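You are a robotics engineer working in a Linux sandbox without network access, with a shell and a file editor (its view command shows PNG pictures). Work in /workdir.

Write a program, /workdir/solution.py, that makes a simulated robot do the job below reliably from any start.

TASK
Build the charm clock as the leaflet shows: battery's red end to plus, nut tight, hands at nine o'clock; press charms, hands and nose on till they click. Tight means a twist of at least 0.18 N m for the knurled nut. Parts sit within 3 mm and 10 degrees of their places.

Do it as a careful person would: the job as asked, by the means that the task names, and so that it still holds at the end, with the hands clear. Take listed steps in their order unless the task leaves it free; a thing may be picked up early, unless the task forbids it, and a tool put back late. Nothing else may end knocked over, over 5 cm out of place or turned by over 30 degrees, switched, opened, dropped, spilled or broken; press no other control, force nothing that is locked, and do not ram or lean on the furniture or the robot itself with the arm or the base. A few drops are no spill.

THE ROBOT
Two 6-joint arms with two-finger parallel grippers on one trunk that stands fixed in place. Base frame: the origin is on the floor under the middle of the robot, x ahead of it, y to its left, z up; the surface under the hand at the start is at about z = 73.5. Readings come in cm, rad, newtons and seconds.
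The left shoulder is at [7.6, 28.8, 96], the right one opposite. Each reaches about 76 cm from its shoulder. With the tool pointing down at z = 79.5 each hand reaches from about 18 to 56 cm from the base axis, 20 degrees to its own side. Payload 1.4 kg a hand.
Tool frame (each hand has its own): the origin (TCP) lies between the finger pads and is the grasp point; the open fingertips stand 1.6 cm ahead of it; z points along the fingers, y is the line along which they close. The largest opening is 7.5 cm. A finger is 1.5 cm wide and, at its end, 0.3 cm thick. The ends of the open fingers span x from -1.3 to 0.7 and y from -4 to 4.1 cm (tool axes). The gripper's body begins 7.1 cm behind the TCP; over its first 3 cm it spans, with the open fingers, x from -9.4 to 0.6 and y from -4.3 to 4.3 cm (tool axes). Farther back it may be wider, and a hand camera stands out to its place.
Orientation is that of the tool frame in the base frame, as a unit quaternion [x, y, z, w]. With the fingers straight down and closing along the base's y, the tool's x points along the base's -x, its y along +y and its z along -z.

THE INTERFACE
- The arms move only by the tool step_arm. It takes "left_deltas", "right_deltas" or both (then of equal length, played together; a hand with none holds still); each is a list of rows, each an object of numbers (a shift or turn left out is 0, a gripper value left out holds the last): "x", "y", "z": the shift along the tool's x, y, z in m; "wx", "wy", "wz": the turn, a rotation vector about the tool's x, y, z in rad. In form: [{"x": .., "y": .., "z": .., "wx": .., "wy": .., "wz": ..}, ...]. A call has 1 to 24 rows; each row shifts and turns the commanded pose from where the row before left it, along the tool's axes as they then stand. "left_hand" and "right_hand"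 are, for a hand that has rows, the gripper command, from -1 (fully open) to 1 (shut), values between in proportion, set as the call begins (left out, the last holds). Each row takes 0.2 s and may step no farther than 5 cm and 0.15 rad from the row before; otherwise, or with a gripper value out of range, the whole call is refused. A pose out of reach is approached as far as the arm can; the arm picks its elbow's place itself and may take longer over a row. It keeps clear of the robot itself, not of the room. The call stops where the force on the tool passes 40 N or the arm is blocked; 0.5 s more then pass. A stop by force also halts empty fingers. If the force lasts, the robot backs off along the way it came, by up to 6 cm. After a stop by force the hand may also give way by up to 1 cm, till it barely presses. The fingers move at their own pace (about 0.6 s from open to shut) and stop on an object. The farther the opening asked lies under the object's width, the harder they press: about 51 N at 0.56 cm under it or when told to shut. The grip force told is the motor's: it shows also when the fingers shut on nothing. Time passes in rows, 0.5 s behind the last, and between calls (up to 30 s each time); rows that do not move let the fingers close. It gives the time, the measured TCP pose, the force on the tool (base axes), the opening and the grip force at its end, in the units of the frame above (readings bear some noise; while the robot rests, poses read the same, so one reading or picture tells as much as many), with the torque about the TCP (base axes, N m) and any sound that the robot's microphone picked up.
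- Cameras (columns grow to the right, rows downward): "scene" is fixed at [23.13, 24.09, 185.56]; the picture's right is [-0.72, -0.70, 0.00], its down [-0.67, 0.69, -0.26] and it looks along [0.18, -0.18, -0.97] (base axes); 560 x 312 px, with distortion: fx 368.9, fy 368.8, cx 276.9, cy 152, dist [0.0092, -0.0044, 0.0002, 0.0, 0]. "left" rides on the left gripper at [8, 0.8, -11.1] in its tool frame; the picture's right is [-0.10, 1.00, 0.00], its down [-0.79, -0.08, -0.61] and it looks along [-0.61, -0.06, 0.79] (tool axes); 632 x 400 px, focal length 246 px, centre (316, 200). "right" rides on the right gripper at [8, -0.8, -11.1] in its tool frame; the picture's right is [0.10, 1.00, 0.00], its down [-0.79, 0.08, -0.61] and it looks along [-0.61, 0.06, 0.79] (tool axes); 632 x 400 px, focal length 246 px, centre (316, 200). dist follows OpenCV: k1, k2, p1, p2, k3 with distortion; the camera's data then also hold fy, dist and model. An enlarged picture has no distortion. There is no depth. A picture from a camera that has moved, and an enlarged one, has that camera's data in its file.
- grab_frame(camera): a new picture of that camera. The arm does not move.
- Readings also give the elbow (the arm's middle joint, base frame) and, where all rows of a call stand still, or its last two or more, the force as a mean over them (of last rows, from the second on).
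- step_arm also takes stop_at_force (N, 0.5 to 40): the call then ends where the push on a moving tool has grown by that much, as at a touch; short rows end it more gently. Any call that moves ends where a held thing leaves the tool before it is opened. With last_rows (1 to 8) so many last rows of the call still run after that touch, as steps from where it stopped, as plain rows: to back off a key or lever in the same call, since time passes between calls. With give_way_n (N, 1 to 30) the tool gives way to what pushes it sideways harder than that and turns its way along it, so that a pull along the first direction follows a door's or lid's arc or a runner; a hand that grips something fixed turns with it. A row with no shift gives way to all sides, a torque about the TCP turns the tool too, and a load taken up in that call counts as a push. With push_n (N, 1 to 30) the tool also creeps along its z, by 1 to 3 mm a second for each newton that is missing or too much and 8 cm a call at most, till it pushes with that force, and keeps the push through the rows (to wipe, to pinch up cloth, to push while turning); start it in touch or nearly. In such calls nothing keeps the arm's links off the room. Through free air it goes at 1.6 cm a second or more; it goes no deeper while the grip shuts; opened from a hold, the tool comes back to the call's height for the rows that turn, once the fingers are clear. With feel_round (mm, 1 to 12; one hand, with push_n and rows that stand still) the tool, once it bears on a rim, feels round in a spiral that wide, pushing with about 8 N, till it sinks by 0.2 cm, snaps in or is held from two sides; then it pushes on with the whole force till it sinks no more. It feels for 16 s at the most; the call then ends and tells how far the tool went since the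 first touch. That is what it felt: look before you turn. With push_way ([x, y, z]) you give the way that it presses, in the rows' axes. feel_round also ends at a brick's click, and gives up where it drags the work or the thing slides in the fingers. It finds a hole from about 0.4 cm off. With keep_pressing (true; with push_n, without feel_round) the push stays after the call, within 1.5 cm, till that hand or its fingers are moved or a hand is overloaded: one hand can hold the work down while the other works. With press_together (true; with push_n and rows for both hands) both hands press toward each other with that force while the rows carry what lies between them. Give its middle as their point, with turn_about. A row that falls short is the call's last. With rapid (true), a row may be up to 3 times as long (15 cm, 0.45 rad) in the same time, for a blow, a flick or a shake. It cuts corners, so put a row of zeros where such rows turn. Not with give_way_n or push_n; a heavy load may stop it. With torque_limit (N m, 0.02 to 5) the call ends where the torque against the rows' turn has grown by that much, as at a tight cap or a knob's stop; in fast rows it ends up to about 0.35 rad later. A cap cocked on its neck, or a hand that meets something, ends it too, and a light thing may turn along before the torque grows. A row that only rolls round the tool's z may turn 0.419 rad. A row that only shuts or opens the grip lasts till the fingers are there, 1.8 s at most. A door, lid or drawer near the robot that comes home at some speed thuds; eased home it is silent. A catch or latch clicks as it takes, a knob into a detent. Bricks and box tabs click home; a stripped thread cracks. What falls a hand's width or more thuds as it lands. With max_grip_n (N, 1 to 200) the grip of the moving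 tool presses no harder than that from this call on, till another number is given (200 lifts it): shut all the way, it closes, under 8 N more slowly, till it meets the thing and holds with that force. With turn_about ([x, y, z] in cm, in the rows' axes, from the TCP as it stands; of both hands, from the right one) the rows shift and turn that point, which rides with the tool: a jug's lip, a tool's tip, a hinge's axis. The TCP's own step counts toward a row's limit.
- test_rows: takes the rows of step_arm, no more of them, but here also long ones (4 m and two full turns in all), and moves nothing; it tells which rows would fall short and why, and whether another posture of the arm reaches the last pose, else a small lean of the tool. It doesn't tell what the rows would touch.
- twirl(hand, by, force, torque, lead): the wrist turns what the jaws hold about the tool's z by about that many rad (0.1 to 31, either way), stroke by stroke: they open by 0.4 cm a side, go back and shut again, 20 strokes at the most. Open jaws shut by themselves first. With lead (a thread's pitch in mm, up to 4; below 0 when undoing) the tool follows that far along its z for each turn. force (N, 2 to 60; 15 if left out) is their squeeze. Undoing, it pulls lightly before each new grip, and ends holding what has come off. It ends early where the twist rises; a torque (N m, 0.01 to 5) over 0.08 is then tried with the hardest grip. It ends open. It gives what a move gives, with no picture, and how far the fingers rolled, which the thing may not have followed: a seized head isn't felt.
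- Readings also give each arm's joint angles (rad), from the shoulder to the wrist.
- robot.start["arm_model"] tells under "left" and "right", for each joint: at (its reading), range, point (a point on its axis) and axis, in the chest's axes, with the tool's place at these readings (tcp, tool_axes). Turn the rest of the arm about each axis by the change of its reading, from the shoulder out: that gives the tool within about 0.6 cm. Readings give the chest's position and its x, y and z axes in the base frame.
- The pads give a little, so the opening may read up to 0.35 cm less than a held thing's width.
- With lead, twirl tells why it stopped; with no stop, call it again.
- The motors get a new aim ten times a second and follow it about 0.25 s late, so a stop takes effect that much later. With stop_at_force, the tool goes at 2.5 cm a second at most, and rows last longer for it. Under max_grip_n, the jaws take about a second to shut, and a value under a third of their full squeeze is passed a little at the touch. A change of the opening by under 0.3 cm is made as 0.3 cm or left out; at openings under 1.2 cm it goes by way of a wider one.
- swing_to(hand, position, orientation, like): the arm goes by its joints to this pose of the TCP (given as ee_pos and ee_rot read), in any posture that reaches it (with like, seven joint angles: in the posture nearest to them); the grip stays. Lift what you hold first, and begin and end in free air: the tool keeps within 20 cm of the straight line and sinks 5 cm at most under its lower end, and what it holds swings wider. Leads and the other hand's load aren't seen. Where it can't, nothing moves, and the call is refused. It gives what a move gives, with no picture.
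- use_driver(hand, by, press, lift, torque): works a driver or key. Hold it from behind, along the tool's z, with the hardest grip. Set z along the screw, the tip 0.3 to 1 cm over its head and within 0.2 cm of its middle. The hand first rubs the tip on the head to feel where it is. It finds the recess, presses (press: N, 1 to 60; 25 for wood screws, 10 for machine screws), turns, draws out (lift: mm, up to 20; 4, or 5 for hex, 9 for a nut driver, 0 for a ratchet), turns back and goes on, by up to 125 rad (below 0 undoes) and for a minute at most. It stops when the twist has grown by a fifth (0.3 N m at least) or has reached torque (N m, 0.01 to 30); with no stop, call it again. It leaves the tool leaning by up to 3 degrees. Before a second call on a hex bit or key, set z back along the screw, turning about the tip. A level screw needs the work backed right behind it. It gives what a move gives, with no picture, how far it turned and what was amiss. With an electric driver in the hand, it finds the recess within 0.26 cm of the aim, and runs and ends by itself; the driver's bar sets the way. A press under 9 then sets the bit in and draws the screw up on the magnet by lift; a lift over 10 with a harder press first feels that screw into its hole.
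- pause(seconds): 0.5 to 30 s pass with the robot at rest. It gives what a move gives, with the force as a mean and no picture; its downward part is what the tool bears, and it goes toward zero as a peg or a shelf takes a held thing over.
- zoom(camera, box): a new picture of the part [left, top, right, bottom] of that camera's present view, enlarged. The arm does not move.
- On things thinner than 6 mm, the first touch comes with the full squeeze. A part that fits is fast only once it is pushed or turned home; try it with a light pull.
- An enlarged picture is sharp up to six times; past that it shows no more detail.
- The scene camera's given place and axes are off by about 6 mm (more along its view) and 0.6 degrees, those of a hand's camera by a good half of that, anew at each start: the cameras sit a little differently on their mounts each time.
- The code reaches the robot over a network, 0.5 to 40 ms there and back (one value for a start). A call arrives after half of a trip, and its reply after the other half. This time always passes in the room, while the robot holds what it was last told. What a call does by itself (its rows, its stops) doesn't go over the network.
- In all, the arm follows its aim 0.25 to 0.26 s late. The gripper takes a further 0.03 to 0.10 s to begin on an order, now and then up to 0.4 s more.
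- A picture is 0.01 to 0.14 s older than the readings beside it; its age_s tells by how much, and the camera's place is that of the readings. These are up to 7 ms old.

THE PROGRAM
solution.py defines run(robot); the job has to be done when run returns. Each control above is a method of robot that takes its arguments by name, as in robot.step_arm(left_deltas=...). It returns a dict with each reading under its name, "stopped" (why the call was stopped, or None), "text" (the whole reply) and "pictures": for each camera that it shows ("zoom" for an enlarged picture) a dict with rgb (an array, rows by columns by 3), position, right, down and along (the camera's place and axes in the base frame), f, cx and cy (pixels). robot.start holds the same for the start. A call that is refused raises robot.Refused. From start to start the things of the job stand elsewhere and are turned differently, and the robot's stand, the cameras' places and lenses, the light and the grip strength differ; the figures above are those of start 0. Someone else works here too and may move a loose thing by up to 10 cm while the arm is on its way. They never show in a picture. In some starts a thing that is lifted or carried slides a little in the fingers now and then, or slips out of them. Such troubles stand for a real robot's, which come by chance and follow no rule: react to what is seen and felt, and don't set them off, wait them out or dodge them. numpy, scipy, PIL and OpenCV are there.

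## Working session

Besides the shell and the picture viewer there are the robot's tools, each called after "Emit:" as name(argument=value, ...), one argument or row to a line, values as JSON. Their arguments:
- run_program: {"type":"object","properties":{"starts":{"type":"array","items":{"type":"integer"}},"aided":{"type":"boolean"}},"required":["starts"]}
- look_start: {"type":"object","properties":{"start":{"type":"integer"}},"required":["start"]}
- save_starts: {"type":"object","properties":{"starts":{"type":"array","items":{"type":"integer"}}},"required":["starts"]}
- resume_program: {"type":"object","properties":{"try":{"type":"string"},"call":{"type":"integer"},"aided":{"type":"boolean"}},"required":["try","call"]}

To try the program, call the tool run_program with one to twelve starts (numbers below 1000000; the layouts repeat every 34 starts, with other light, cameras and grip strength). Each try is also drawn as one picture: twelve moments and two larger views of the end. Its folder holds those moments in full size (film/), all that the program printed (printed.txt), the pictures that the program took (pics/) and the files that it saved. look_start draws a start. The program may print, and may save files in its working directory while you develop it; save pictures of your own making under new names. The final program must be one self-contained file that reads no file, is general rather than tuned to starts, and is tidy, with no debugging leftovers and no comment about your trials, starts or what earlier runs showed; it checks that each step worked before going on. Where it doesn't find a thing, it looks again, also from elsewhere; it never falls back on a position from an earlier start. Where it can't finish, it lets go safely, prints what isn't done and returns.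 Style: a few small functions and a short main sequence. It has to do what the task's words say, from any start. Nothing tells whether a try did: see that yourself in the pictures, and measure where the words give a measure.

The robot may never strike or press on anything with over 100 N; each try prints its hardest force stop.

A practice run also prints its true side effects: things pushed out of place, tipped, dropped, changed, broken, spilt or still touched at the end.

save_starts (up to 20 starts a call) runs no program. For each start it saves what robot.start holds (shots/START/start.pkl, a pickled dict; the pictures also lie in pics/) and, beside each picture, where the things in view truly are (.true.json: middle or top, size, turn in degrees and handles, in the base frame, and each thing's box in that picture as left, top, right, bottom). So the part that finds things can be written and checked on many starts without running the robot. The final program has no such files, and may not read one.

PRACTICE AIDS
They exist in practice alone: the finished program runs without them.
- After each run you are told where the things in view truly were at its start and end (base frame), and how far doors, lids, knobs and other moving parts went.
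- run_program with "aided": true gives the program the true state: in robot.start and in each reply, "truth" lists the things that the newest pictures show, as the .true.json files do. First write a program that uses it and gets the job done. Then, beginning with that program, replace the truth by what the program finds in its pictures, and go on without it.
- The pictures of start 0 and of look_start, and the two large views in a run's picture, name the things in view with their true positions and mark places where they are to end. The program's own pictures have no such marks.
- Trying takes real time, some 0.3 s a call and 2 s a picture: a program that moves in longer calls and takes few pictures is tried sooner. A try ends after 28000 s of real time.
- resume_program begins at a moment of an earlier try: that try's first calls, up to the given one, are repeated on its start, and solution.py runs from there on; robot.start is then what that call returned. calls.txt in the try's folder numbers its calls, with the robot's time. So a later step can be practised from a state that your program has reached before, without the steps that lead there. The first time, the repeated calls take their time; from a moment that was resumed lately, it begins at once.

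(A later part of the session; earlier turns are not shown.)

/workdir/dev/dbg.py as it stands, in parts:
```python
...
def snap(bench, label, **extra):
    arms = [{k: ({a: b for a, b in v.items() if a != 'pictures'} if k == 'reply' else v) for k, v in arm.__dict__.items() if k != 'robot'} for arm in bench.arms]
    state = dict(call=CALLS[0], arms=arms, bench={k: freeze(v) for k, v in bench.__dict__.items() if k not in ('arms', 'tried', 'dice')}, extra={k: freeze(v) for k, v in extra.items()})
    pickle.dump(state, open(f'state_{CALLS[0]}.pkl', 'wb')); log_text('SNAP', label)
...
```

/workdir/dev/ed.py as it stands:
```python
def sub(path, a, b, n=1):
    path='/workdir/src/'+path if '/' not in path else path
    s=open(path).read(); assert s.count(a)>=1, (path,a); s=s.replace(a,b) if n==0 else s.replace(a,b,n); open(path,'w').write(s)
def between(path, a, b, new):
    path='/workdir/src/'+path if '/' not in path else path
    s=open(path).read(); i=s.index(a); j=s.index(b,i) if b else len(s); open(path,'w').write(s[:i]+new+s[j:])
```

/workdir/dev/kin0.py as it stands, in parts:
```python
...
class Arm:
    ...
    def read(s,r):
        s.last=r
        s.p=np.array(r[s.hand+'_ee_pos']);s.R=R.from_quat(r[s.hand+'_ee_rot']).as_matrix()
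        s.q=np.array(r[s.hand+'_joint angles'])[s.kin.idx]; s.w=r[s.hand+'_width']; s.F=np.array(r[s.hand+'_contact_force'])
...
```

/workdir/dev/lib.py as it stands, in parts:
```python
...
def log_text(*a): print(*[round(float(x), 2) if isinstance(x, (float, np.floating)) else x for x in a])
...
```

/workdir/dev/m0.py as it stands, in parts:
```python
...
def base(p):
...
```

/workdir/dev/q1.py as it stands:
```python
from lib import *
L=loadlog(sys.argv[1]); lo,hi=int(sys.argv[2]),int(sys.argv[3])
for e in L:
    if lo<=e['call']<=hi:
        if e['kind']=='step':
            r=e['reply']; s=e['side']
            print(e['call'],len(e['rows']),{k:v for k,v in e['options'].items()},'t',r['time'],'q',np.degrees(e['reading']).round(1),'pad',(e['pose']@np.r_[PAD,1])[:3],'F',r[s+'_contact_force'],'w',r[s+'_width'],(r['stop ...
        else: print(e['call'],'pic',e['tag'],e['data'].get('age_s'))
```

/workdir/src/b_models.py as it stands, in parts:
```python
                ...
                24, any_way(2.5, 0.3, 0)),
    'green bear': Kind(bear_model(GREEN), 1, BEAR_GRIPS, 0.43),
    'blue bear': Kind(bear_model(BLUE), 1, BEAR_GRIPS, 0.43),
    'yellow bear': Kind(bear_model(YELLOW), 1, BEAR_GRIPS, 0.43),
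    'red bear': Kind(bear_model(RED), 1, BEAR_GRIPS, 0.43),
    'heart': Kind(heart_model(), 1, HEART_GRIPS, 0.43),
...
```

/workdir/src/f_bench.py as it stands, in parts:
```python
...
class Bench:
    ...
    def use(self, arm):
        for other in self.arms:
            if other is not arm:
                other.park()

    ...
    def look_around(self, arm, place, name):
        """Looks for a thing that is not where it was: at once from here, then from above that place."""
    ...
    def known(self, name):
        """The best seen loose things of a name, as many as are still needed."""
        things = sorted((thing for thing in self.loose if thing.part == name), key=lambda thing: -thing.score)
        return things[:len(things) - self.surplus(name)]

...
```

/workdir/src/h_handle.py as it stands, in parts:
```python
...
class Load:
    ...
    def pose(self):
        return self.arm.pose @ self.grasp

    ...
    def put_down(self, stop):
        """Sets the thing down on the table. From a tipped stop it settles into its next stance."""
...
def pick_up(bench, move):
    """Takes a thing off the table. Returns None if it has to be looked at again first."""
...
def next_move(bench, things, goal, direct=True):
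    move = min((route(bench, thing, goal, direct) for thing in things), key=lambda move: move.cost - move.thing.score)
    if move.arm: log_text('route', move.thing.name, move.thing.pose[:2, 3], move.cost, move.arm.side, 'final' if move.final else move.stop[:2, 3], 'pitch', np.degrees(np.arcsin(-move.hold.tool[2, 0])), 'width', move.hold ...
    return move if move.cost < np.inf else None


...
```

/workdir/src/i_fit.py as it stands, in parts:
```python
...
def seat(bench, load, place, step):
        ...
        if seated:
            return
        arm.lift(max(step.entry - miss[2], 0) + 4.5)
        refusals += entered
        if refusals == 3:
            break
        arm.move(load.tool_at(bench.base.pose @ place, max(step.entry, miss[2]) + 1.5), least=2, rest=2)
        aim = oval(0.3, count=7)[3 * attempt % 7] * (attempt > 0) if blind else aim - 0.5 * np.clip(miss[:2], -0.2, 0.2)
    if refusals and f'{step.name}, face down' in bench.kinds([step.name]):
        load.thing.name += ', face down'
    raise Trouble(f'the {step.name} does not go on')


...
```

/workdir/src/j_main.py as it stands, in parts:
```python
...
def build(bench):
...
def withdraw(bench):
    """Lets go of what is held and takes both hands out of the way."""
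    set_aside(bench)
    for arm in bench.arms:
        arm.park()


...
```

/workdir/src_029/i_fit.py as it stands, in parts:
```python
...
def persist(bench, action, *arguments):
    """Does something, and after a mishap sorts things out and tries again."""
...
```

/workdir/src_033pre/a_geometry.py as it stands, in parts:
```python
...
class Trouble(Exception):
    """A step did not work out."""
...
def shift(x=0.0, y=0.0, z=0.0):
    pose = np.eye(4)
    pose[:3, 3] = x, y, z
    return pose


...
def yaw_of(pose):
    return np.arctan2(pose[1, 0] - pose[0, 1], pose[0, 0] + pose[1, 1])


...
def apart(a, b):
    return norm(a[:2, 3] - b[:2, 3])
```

```bash
cd /workdir; sed -n '/\[899\]/,/\[991\]/p' runs/033_start16/text.txt | cut -c1-120 | grep -E "near|down|touch|MISS"; cd dev; python q1.py 033_start16 900 927 | cut -c1-130
```

```text
[904]    near [ 5.3  3.7 17.2  0.8 -1.4 -0. ] F [0.6, 0.2, 0.4] 
[905]    down [-1.2 -0.6 11.2 -0.1  0.  -0. ] F [1.7, 0.3, 0.4] 
[906]    down [-2.6 -2.6  3.1 -0.6  0.5  0.1] F [-2.0, -0.9, 0.3] 
[907]    down [-2.5 -2.4  2.4 -0.6  0.5  0.1] F [-1.2, -1.0, 3.8] 
[908]    down [-2.3 -2.3  2.2 -0.6  0.4 -0.1] F [-1.8, -0.9, 5.1] 
[909]    touch [-2.6 -2.6  1.4 -0.7  0.6 -0.1] F [-1.1, -0.7, 7.4] 
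[910]    MISS star right aim [0. 0.] miss [-2.48 -2.32  3.08] tips 0.71
[916]    near [ 2.1 -1.   6.1 -0.5 -0.7 -0.1] F [-1.2, -0.9, 0.4] 
[917]    down [-0.9  0.9  0.1  0.1  0.2  0.2] F [1.0, 0.6, 1.5] 
[918]    touch [-0.9  2.  -1.3  0.2  0.2  0.3] F [-1.8, -1.0, 6.2] 
[919]    MISS star right aim [1. 1.] miss [0.57 1.93 0.01] tips 0.76
[925]    near [ 0.8  1.7 10.1  0.2 -0.2  0. ] F [0.7, 0.6, 0.8] 
[926]    down [ 0.7 -0.9  0.6  0.1  0.1  0.3] F [-0.3, 0.0, 1.7] 
[927]    touch [ 1.  -1.1 -0.  -0.   0.2  0.3] F [-1.4, -0.9, 2.9] 
[928]    MISS star right aim [0.71 0.04] miss [ 0.73 -0.93  0.93] tips 0.82
[937]    near [-1.9  0.2  5.1  0.3 -0.  -0. ] F [2.1, 0.8, -0.1] 
[938]    down [ 1.2  1.1  1.   0.1 -0.   0.1] F [-3.8, -2.6, -0.2] 
[939]    down [ 2.2  2.4  0.9  0.6 -0.3  0.1] F [-0.7, 0.0, 1.5] 
[940]    touch [ 2.1  2.8  0.2  0.6 -0.3 -0. ] F [1.7, 1.6, 3.5] 
[941]    MISS star right aim [0.35 0.5 ] miss [3.34 2.49 1.66] tips 0.8
[947]    near [-1.2  0.2  4.2 -0.   0.3  0.2] F [0.5, 0.1, -0.4] 
[948]    down [-1.5 -0.2  2.2 -0.   0.3  0.2] F [-1.1, 0.5, 4.0] 
[949]    down [-1.5 -0.4  1.4  0.1  0.2  0.2] F [-3.2, -2.2, 4.9] 
[950]    down [ 0.2  1.3 -0.8  0.   0.1  0.1] F [-2.2, -1.7, 4.9] 
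[951]    touch [-0.3  0.6 -1.6  0.   0.1  0. ] F [-0.6, -0.1, 7.4] 
[952]    MISS star right aim [-0.65 -0.5 ] miss [ 0.78  1.9  -0.2 ] tips 0.75
[958]    near [ 0.7 -0.1  6.5  0.1 -0.1  0.1] F [1.9, 2.1, 0.1] 
[959]    down [ 0.4 -0.2  0.7  0.2 -0.   0.2] F [-2.0, -1.4, 3.0] 
[960]    touch [-0.5 -2.4 -0.2  0.1  0.1  0. ] F [-1.7, -0.7, 6.1] 
[961]    MISS star right aim [-1.04 -1.45] miss [-0.59 -1.38  2.26] tips 0.74
[970]    near [ 0.  -2.1  3.3 -0.5  0.2 -0. ] F [1.4, 1.7, 1.0] 
[971]    down [-0.4 -1.7  1.8 -0.2  0.1 -0. ] F [1.2, -0.7, 4.9] 
[972]    down [-0.8 -1.7  1.3 -0.1  0.1  0. ] F [-0.8, -1.7, 6.2] 
[973]    touch [-1.7 -2.7  0.4 -0.2  0.1  0.1] F [0.6, -1.3, 10.5] 
[974]    MISS star right aim [-0.75 -0.76] miss [-2.08 -1.66  2.3 ] tips 0.67
[980]    near [-0.9 -2.   3.4 -0.5 -0.1  0.1] F [2.2, 1.2, 0.7] 
[981]    down [-0.2  1.3 -0.   0.3 -0.1  0.2] F [0.0, -0.5, 3.5] 
[982]    touch [-0.5  1.4 -0.8  0.3  0.   0.3] F [-1.0, 0.1, 6.3] 
[983]    MISS star right aim [0.25 0.07] miss [0.6  1.76 0.18] tips 0.68
900 6 {} t 1730.3 q [-6.1 49.  76.  55.7 18.  92.4] pad [ 51.39 -33.62  78.41] F [-0.9, 0.2, -0.8] w 2.52  ["right joints allow a 
901 19 {} t 1734.7 q [37.  59.3 52.9 47.8  4.7 13.7] pad [49.28  1.98 79.91] F [-2.1, -2.0, -1.0] w 2.52  ["right joints allow a t
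902 pic clock 0.025
903 pic held 0.052
904 5 {} t 1736.5 q [37.  59.8 51.9 46.9  4.7 13.5] pad [49.82  2.51 80.03] F [0.6, 0.2, 0.4] w 2.52  ["right joints allow a turn 
905 6 {} t 1738.3 q [37.1 60.  52.7 47.5  5.3 13.3] pad [49.1   2.32 79.44] F [1.7, 0.3, 0.4] w 2.52  ["right joints allow a turn 
906 6 {} t 1740.0 q [37.1 60.8 52.9 47.2  5.4 13.3] pad [48.91  2.19 78.63] F [-2.0, -0.9, 0.3] w 2.52  ["right joints allow a tur
907 6 {} t 1741.8 q [37.1 60.9 52.8 47.1  5.4 13.4] pad [48.94  2.21 78.56] F [-1.2, -1.0, 3.8] w 2.52  ["right joints allow a tur
908 6 {} t 1743.5 q [37.1 60.8 53.  46.9  5.3 13.2] pad [48.95  2.21 78.54] F [-1.8, -0.9, 5.1] w 2.52  ["right joints allow a tur
909 5 {} t 1745.0 q [37.1 61.1 52.8 47.2  5.4 13.2] pad [48.92  2.19 78.46] F [-1.1, -0.7, 7.4] w 2.52  ["right joints allow a tur
910 pic clock 0.051
911 5 {} t 1746.7 q [37.1 61.2 52.2 47.5  5.4 13.2] pad [48.98  2.22 78.56] F [-0.9, -1.0, 4.8] w 2.52  ["right joints allow a tur
912 8 {} t 1748.9 q [37.  59.9 44.5 56.8  5.4 13.2] pad [48.98  2.16 83.01] F [-0.2, 0.1, -0.8] w 2.52  ["right joints allow a tur
913 6 {} t 1750.6 q [37.1 60.3 50.7 49.   5.  13.5] pad [49.39  2.32 80.01] F [0.8, 0.4, 0.6] w 2.52  ["right joints allow a turn 
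914 pic clock 0.036
915 pic held 0.029
916 5 {} t 1752.5 q [37.1 61.4 50.9 48.1  5.3 14.7] pad [49.4   2.35 78.99] F [-1.2, -0.9, 0.4] w 2.52  ["right joints allow a tur
917 6 {} t 1754.2 q [37.1 61.7 51.8 46.8  6.3 14.6] pad [49.2   2.61 78.4 ] F [1.0, 0.6, 1.5] w 2.52  ["right joints allow a turn 
918 5 {} t 1755.7 q [37.1 61.5 52.4 46.3  6.4 14.6] pad [49.14  2.61 78.26] F [-1.8, -1.0, 6.2] w 2.52  ["right joints allow a tur
919 pic clock 0.047
920 5 {} t 1757.4 q [37.1 61.4 52.3 46.4  6.4 14.6] pad [49.16  2.63 78.41] F [-0.1, -1.3, 2.9] w 2.52  ["right joints allow a tur
921 8 {} t 1759.6 q [37.1 59.8 46.  54.9  6.4 14.6] pad [48.97  2.56 82.55] F [-0.3, 0.0, -0.8] w 2.52  ["right joints allow a tur
922 6 {} t 1761.3 q [37.1 60.2 50.7 49.3  6.2 14.6] pad [49.11  2.53 80.13] F [1.2, 1.0, 1.1] w 2.52  ["right joints allow a turn 
923 pic clock 0.045
924 pic held 0.022
925 5 {} t 1763.1 q [36.9 60.6 51.4 48.1  6.7 15.6] pad [49.28  2.49 79.48] F [0.7, 0.6, 0.8] w 2.52  ["right joints allow a turn 
926 6 {} t 1764.8 q [36.7 60.9 53.  46.6  7.  16. ] pad [49.19  2.26 78.53] F [-0.3, 0.0, 1.7] w 2.52  ["right joints allow a turn
927 5 {} t 1766.4 q [36.7 60.9 53.1 46.6  7.  16. ] pad [49.14  2.22 78.47] F [-1.4, -0.9, 2.9] w 2.52  ["right joints allow a tur
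```

```bash
cd /workdir; python - <<'E'
import glob,re,collections,numpy as np
R=[]
for f in sorted(glob.glob('runs/03[23]_start*/text.txt')):
    T=open(f).read().split('\n')
    for i,l in enumerate(T):
        if 'MISS' in l and any(k in l for k in('bear','heart','star')):
            if 'start16' in f and 'star ' in l and int(l[1:l.index(']')])>821 and '032' in f: continue
            m=np.array(l.split('miss [')[1].split(']')[0].split(),float)
            pr=[x for x in T[i+1:i+4] if 'press' in x]
            R.append((np.hypot(*m[:2]),m[2],len(pr)>0,any('True' in x for x in pr)))
R=np.array(R)
for lo,hi in((0,1),(1,1.5),(1.5,1.9),(1.9,2.4),(2.4,3),(3,9)):
    print(lo,hi,[(f'{int(s.sum())}:{int(R[s,3].sum())}') for zl,zh in((-9,0),(0,1),(1,1.5),(1.5,2),(2,2.5),(2.5,3),(3,9)) for s in [(R[:,0]>=lo)&(R[:,0]<hi)&(R[:,1]>=zl)&(R[:,1]<zh)]])
E
```

```text
0 1 ['2:1', '23:19', '48:47', '32:31', '15:15', '1:1', '1:0']
1 1.5 ['0:0', '6:4', '3:1', '1:1', '3:3', '7:7', '3:0']
1.5 1.9 ['0:0', '2:2', '0:0', '1:0', '2:0', '2:1', '3:0']
1.9 2.4 ['1:0', '2:0', '0:0', '0:0', '4:0', '3:0', '8:0']
2.4 3 ['0:0', '1:0', '0:0', '1:0', '3:0', '3:0', '13:0']
3 9 ['1:0', '1:0', '1:0', '1:0', '3:0', '5:0', '17:0']
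```

```bash
cd /workdir; python - <<'E'
import sys; sys.path.insert(0,'/workdir/dev')
from ed import *
sub('i_fit.py',"    if refusals and f'","    if refusals == 3 and f'")
E
cat > dev/x15.py <<'E'


def resume(bench):
    pass


def truth_near(bench, thing):
    return [(t['name'][:10], t['centre'], t['yaw'], t['tilt']) for t in bench.arms[0].robot.last.get('truth', []) if norm(t['centre'][:2] - thing.pose[:2, 3]) < 2.5]


def tip_once(bench, box):
    name = box[0].name
    for _ in range(8):
        thing = min(bench.known(box[0].part), key=lambda t: apart(t.pose, box[0].pose))
        if thing.name != name:
            log_text('TEST changed kind', thing.name); box[0] = thing; return bench.arms[0]
        move = next_move(bench, [thing], bench.base.pose)
        load = pick_up(bench, move)
        if load:
            load.put_down(move.stop); bench.load = None
            box[0] = thing
            if thing.name != name:
                return move.arm
    raise Trouble('test: not tipped')


def refind(bench, arm, box):
    thing = box[0]
    bench.loose.remove(thing); bench.upset.add(thing.part)
    bench.use(arm)
    bench.look_around(arm, thing.pose[:3, 3], thing.part)
    found = [t for t in bench.loose if apart(t.pose, thing.pose) < 3]
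    log_text('TEST believed', thing.name, thing.pose[:2, 3], np.degrees(yaw_of(thing.pose)), 'found', [(t.name, round(t.share, 2), round(t.likeness, 2), t.pose[:2, 3], round(np.degrees(yaw_of(t.pose)))) for t in found], 'truth', truth_near(bench, thing))
    if found: box[0] = found[0]
    else: bench.loose.append(thing)


def main(bench, extra):
    try:
        build(bench)
        k = int(abs(bench.base.pose[1, 3]) * 7) % 4
        for part in ('star', 'heart', ['green bear', 'blue bear', 'yellow bear', 'red bear'][k], 'nose'):
            try:
                box = [min(bench.known(part), key=lambda t: apart(t.pose, shift(35, 0)))]
                box[0].name += ', face down'
                for _ in range(4):
                    arm = persist(bench, tip_once, box)
                    refind(bench, arm, box)
                    if not box[0].fallen: break
            except Exception:
                log_text('TEST', traceback.format_exc())
            snap(bench, part)
        print('DONE')
    finally:
        withdraw(bench)
E
dev/mk.sh dev/x15.py
```

```text
(no output)
```

Emit:
run_program(
  starts=[3,7,15,16],
  aided=true,
)

```text
start 3: the program ran to its end; ended at 984 s after 655 calls; force stops 0; side effects: none; picture: runs/034_start3/film.png
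truly, at the start (base frame, cm): bear face dial middle [39.2, 40.4, 74.3], turned 64.0 degrees; clock battery middle [62.7, 23.1, 74.2], turned -101.0 degrees; knurled nut middle [60.8, 6.5, 73.9], turned 164.0 degrees; red bear charm middle [42.0, -23.2, 74.0], turned 114.0 degrees; pink heart charm middle [33.2, 2.9, 74.0], turned -98.0 degrees; gold star charm middle [38.5, -4.2, 74.0], turned -87.0 degrees; yellow bear charm middle [22.4, -22.2, 74.0], turned 41.0 degrees; gold star charm middle [32.8, -29.1, 74.0], turned -158.0 degrees; pink heart charm middle [47.7, -24.1, 74.0], turned -92.0 degrees; blue bear charm middle [28.7, -2.2, 74.0], turned -97.0 degrees; pink heart charm middle [40.1, -12.1, 74.0], turned -78.0 degrees; gold star charm middle [45.3, -8.9, 74.0], turned -114.0 degrees; green bear charm middle [58.8, -5.4, 74.0], turned -74.0 degrees; gold star charm middle [46.9, -31.5, 74.0], turned 112.0 degrees; pink heart charm middle [53.7, -3.3, 74.0], turned -121.0 degrees; hour hand middle [67.1, -9.2, 73.9], turned -98.0 degrees
truly, at the end (base frame, cm): bear face dial middle [39.2, 40.4, 74.3], turned 64.0 degrees; clock battery middle [62.7, 23.1, 74.2], turned -101.0 degrees; knurled nut middle [50.0, 25.9, 73.9], turned 157.0 degrees; red bear charm middle [42.0, -23.2, 74.0], turned 114.0 degrees; pink heart charm middle [34.6, 3.3, 74.0], turned -97.0 degrees; gold star charm middle [32.1, -8.9, 74.0], turned -129.0 degrees; yellow bear charm middle [22.4, -22.2, 74.0], turned 41.0 degrees; gold star charm middle [32.8, -29.1, 74.0], turned -158.0 degrees; pink heart charm middle [47.7, -24.1, 74.0], turned -92.0 degrees; blue bear charm middle [28.7, -2.2, 74.0], turned -97.0 degrees; pink heart charm middle [40.1, -12.1, 74.0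], turned -78.0 degrees; gold star charm middle [45.3, -8.9, 74.0], turned -114.0 degrees; green bear charm middle [58.8, -5.4, 74.0], turned -74.0 degrees; gold star charm middle [46.9, -31.5, 74.0], turned 112.0 degrees; pink heart charm middle [53.7, -3.3, 74.0], turned -121.0 degrees; hour hand middle [67.1, -9.2, 73.9], turned -98.0 degrees
DONE

start 7: the program ran to its end; ended at 633 s after 307 calls; force stops 0; side effects: none; picture: runs/034_start7/film.png
truly, at the start (base frame, cm): bear face dial middle [51.6, 49.2, 74.3], turned 116.0 degrees; clock battery middle [62.3, 25.7, 74.2], turned 124.0 degrees; knurled nut middle [62.2, 3.6, 73.9], turned -43.0 degrees; red bear charm middle [33.0, -16.2, 74.0], turned -13.0 degrees; pink heart charm middle [38.1, 1.0, 74.0], turned -118.0 degrees; gold star charm middle [38.1, -5.2, 74.0], turned -114.0 degrees; yellow bear charm middle [26.0, -22.9, 74.0], turned -177.0 degrees; gold star charm middle [33.8, -26.7, 74.0], turned -109.0 degrees; pink heart charm middle [49.2, -17.8, 74.0], turned -69.0 degrees; blue bear charm middle [27.4, 4.1, 74.0], turned -113.0 degrees; pink heart charm middle [42.6, -11.3, 74.0], turned -77.0 degrees; gold star charm middle [29.4, -8.6, 74.0], turned -8.0 degrees; green bear charm middle [53.0, -0.6, 74.0], turned 65.0 degrees; gold star charm middle [41.3, -27.7, 74.0], turned 143.0 degrees; pink heart charm middle [44.6, -1.3, 74.0], turned -58.0 degrees; hour hand middle [48.6, -11.5, 73.9], turned -24.0 degrees
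truly, at the end (base frame, cm): bear face dial middle [51.6, 49.2, 74.3], turned 116.0 degrees; clock battery middle [62.3, 25.7, 74.2], turned 124.0 degrees; knurled nut middle [62.2, 3.6, 73.9], turned -43.0 degrees; red bear charm middle [33.0, -16.2, 74.0], turned -13.0 degrees; pink heart charm middle [36.6, -0.7, 74.0], turned 60.0 degrees; gold star charm middle [27.6, 11.6, 74.0], turned 129.0 degrees; yellow bear charm middle [23.8, -2.5, 74.0], turned -166.0 degrees; gold star charm middle [33.8, -26.7, 74.0], turned -109.0 degrees; pink heart charm middle [49.2, -17.8, 74.0], turned -69.0 degrees; blue bear charm middle [27.4, 4.1, 74.0], turned -113.0 degrees; pink heart charm middle [42.6, -11.3, 74.0], turned -77.0 degrees; gold star charm middle [29.4, -8.6, 74.0], turned -8.0 degrees; green bear charm middle [53.0, -0.6, 74.0], turned 65.0 degrees; gold star charm middle [41.3, -27.7, 74.0], turned 143.0 degrees; pink heart charm middle [44.6, -1.3, 74.0], turned -58.0 degrees; hour hand middle [48.6, -11.5, 73.9], turned -24.0 degrees
DONE

start 15: the program ran to its end; ended at 1433 s after 690 calls; force stops 0; side effects: none; picture: runs/034_start15/film.png
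truly, at the start (base frame, cm): bear face dial middle [36.8, 48.8, 74.3], turned 143.0 degrees; clock battery middle [61.2, 31.9, 74.2], turned 171.0 degrees; knurled nut middle [66.2, 15.3, 73.9], turned -150.0 degrees; red bear charm middle [43.6, -14.3, 74.0], turned 4.0 degrees; pink heart charm middle [33.0, 4.2, 74.0], turned -104.0 degrees; gold star charm middle [52.9, -4.7, 74.0], turned 117.0 degrees; yellow bear charm middle [28.1, -4.2, 74.0], turned -29.0 degrees; gold star charm middle [42.9, -20.7, 74.0], turned 62.0 degrees; pink heart charm middle [61.2, -0.7, 74.0], turned -82.0 degrees; blue bear charm middle [26.4, 8.3, 74.0], turned -69.0 degrees; pink heart charm middle [40.4, 4.5, 74.0], turned -105.0 degrees; gold star charm middle [36.2, -5.9, 74.0], turned -104.0 degrees; green bear charm middle [49.8, 5.4, 74.0], turned -155.0 degrees; gold star charm middle [50.5, -18.2, 74.0], turned 140.0 degrees; pink heart charm middle [44.9, 4.5, 74.0], turned -90.0 degrees; hour hand middle [57.3, 6.3, 73.9], turned 7.0 degrees
truly, at the end (base frame, cm): bear face dial middle [36.8, 48.8, 74.3], turned 143.0 degrees; clock battery middle [61.2, 31.9, 74.2], turned 171.0 degrees; knurled nut middle [66.2, 15.3, 73.9], turned -150.0 degrees; red bear charm middle [43.6, -14.3, 74.0], turned 4.0 degrees; pink heart charm middle [33.0, 4.2, 74.0], turned -104.0 degrees; gold star charm middle [52.9, -4.7, 74.0], turned 117.0 degrees; yellow bear charm middle [28.1, -4.2, 74.0], turned -29.0 degrees; gold star charm middle [42.9, -20.7, 74.0], turned 62.0 degrees; pink heart charm middle [61.2, -0.7, 74.0], turned -82.0 degrees; blue bear charm middle [26.4, 8.3, 74.0], turned -69.0 degrees; pink heart charm middle [40.4, 4.5, 74.0], turned -105.0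 degrees; gold star charm middle [36.2, -5.9, 74.0], turned -104.0 degrees; green bear charm middle [49.8, 5.4, 74.0], turned -155.0 degrees; gold star charm middle [50.5, -18.2, 74.0], turned 140.0 degrees; pink heart charm middle [44.9, 4.5, 74.0], turned -90.0 degrees; hour hand middle [57.3, 6.3, 73.9], turned 7.0 degrees
<run_path>.Trouble: the right arm could not be calibrated

start 16: the program ran to its end; ended at 974 s after 667 calls; force stops 0; side effects: none; picture: runs/034_start16/film.png
truly, at the start (base frame, cm): bear face dial middle [32.4, 37.7, 74.3], turned 89.0 degrees; clock battery middle [55.9, 26.4, 74.2], turned -109.0 degrees; knurled nut middle [63.5, -1.0, 73.9], turned -119.0 degrees; red bear charm middle [29.6, -10.3, 74.0], turned 101.0 degrees; pink heart charm middle [32.1, 3.7, 74.0], turned -102.0 degrees; gold star charm middle [50.7, -10.1, 74.0], turned 43.0 degrees; yellow bear charm middle [29.0, -20.3, 74.0], turned 91.0 degrees; gold star charm middle [36.4, -25.8, 74.0], turned 116.0 degrees; pink heart charm middle [51.0, -17.8, 74.0], turned -93.0 degrees; blue bear charm middle [37.7, -10.5, 74.0], turned 79.0 degrees; pink heart charm middle [45.0, -15.7, 74.0], turned -93.0 degrees; gold star charm middle [39.7, -16.8, 74.0], turned 21.0 degrees; green bear charm middle [49.9, -3.3, 74.0], turned -94.0 degrees; gold star charm middle [51.6, -32.8, 74.0], turned 177.0 degrees; pink heart charm middle [44.0, -8.9, 74.0], turned -113.0 degrees; hour hand middle [64.8, -9.9, 73.9], turned -93.0 degrees
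truly, at the end (base frame, cm): bear face dial middle [32.4, 37.7, 74.3], turned 89.0 degrees; clock battery middle [55.9, 26.4, 74.2], turned -109.0 degrees; knurled nut middle [63.5, -1.0, 73.9], turned -119.0 degrees; red bear charm middle [29.6, -10.3, 74.0], turned 101.0 degrees; pink heart charm middle [32.1, 3.7, 74.0], turned -102.0 degrees; gold star charm middle [50.7, -10.1, 74.0], turned 43.0 degrees; yellow bear charm middle [29.0, -20.3, 74.0], turned 91.0 degrees; gold star charm middle [36.4, -25.8, 74.0], turned 116.0 degrees; pink heart charm middle [51.0, -17.8, 74.0], turned -93.0 degrees; blue bear charm middle [37.7, -10.5, 74.0], turned 79.0 degrees; pink heart charm middle [45.0, -15.7, 74.0], turned -93.0 degrees; gold star charm middle [27.3, 8.9, 74.0], turned -15.0 degrees; green bear charm middle [25.1, 1.1, 74.0], turned 30.0 degrees; gold star charm middle [51.6, -32.8, 74.0], turned 177.0 degrees; pink heart charm middle [44.0, -8.9, 74.0], turned -113.0 degrees; hour hand middle [64.8, -9.9, 73.9], turned -93.0 degrees
DONE
```

```bash
cd /workdir; grep -E "seen|cal |OUTLIER|TROUBLE" runs/034_start15/text.txt | cut -c1-170 | head -50
```

```text
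[6] seen 0.81 0.91
[6] cal 1 0.07 [45.8  19.95] [ 0.   -0.04 -0.02  1.8  -0.35  0.04] [ 0.    0.01  0.21  0.03  0.18 -0.04 -0.02 -0.8  -0.56  0.08  0.04  0.06 -0.05]
[9] seen 0.9 0.93
[9] cal 2 0.45 [45.75 19.95] [ 0.   -0.04 -0.05  1.9  -0.38  0.56] [-0.14  0.08  0.22  0.05  0.16 -0.02 -0.06 -0.73 -0.58  0.04  0.04 -0.14 -0.07]
[13] seen 0.83 0.91
[13] cal 3 0.48 [45.78 19.95] [ 0.   -0.03  0.03  1.73 -0.29  0.41] [-0.42  0.29  0.21  0.04  0.36 -0.22  0.26 -0.75 -0.57  0.01 -0.12 -0.18 -0.2 ]
[17] seen 0.85 0.98
[17] cal 4 0.47 [45.81 19.97] [ 0.   -0.03 -0.13  1.6  -0.47  1.08] [-0.56  0.49  0.18  0.06  0.5   0.28  0.75 -0.77 -0.58 -0.   -0.37 -0.5  -0.21]
[20] seen 0.94 0.98
[20] cal 5 0.46 [45.8  19.98] [ 0.    0.06 -0.06  1.37 -0.39  1.07] [-0.69  0.95  0.17  0.06  0.67  0.18  0.87 -0.8  -0.58 -0.01 -0.37 -0.49 -0.29]
[24] seen 0.9 0.95
[24] cal 6 0.51 [45.8 20. ] [ 0.    0.19 -0.08  1.38 -0.46  1.19] [-0.59  0.88  0.16  0.06  0.68  0.41  0.62 -0.78 -0.57 -0.02 -0.43 -0.66 -0.38]
[27] seen 0.92 0.96
[27] cal 7 0.52 [45.77 19.98] [-0.    0.15 -0.11  1.34 -0.63  1.21] [-0.91  1.23  0.15  0.07  0.72  0.81  0.66 -0.79 -0.58 -0.02 -0.33 -0.65 -0.32]
[30] seen 0.88 0.96
[30] cal 8 0.52 [45.77 19.98] [ 0.    0.26 -0.08  1.26 -0.56  1.26] [-1.08  1.21  0.15  0.07  0.8   0.6   0.59 -0.81 -0.58 -0.01 -0.38 -0.62 -0.35]
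[48] seen 0.94 0.57
[51] seen 0.92 0.34
[54] seen None 0.53
[57] seen 0.93 0.42
[60] seen 0.89 0.41
[63] seen 0.93 0.4
[66] seen 0.93 0.39
[69] seen None 0.4
[72] seen None 0.33
[75] seen 0.89 0.42
[78] seen 0.95 0.44
[81] seen 0.92 0.37
[84] seen 0.9 0.4
[87] seen 0.92 0.42
[87] TROUBLE the right arm could not be calibrated
[93] seen 0.84 0.94
[93] cal 1 0.1 [45.8  19.92] [ 0.   -0.05 -0.02  1.72 -0.47  0.07] [ 0.    0.01  0.2   0.04  0.18 -0.05 -0.02 -0.8  -0.58  0.04  0.03  0.02 -0.16]
[96] seen 0.9 0.93
[96] cal 2 0.31 [45.75 19.97] [ 0.   -0.07  0.04  1.83 -0.46  0.76] [-0.11  0.12  0.22  0.06  0.18 -0.05 -0.09 -0.73 -0.58  0.02 -0.09 -0.22 -0.25]
[100] seen 0.84 0.89
[100] cal 3 0.41 [45.76 19.96] [ 0.   -0.07  0.14  1.66 -0.36  0.44] [-0.42  0.36  0.22  0.05  0.38 -0.2   0.2  -0.75 -0.57  0.01 -0.11 -0.36 -0.38]
[104] seen 0.85 0.98
[104] cal 4 0.41 [45.8  19.98] [ 0.   -0.08 -0.11  1.67 -0.49  1.08] [-0.46  0.43  0.19  0.07  0.42  0.18  0.65 -0.78 -0.58  0.   -0.42 -0.66 -0.4 ]
[107] seen 0.93 0.98
[107] cal 5 0.47 [45.78 20.01] [ 0.    0.13  0.02  1.37 -0.46  1.18] [-0.6   0.98  0.17  0.06  0.6   0.18  0.44 -0.81 -0.57 -0.02 -0.4  -0.62 -0.52]
[111] seen 0.9 0.94
[111] cal 6 0.51 [45.79 20.03] [ 0.    0.22 -0.06  1.42 -0.55  1.22] [-0.49  0.77  0.17  0.07  0.61  0.42  0.33 -0.78 -0.58 -0.02 -0.53 -0.7  -0.61]
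[114] seen 0.9 0.98
[114] cal 7 0.51 [45.81 19.98] [ 0.    0.36 -0.32  1.54 -0.48  1.11] [-0.7   0.8   0.15  0.06  0.54  0.21  0.36 -0.82 -0.58 -0.01 -0.49 -0.67 -0.64]
[117] seen 0.92 0.95
[117] cal 8 0.52 [45.79 19.96] [ 0.    0.34 -0.26  1.41 -0.54  1.12] [-1.02  1.11  0.14  0.07  0.64  0.38  0.44 -0.83 -0.58 -0.02 -0.43 -0.68 -0.59]
[134] seen 0.93 0.58
[137] seen 0.93 0.39
[140] seen None 0.55
```

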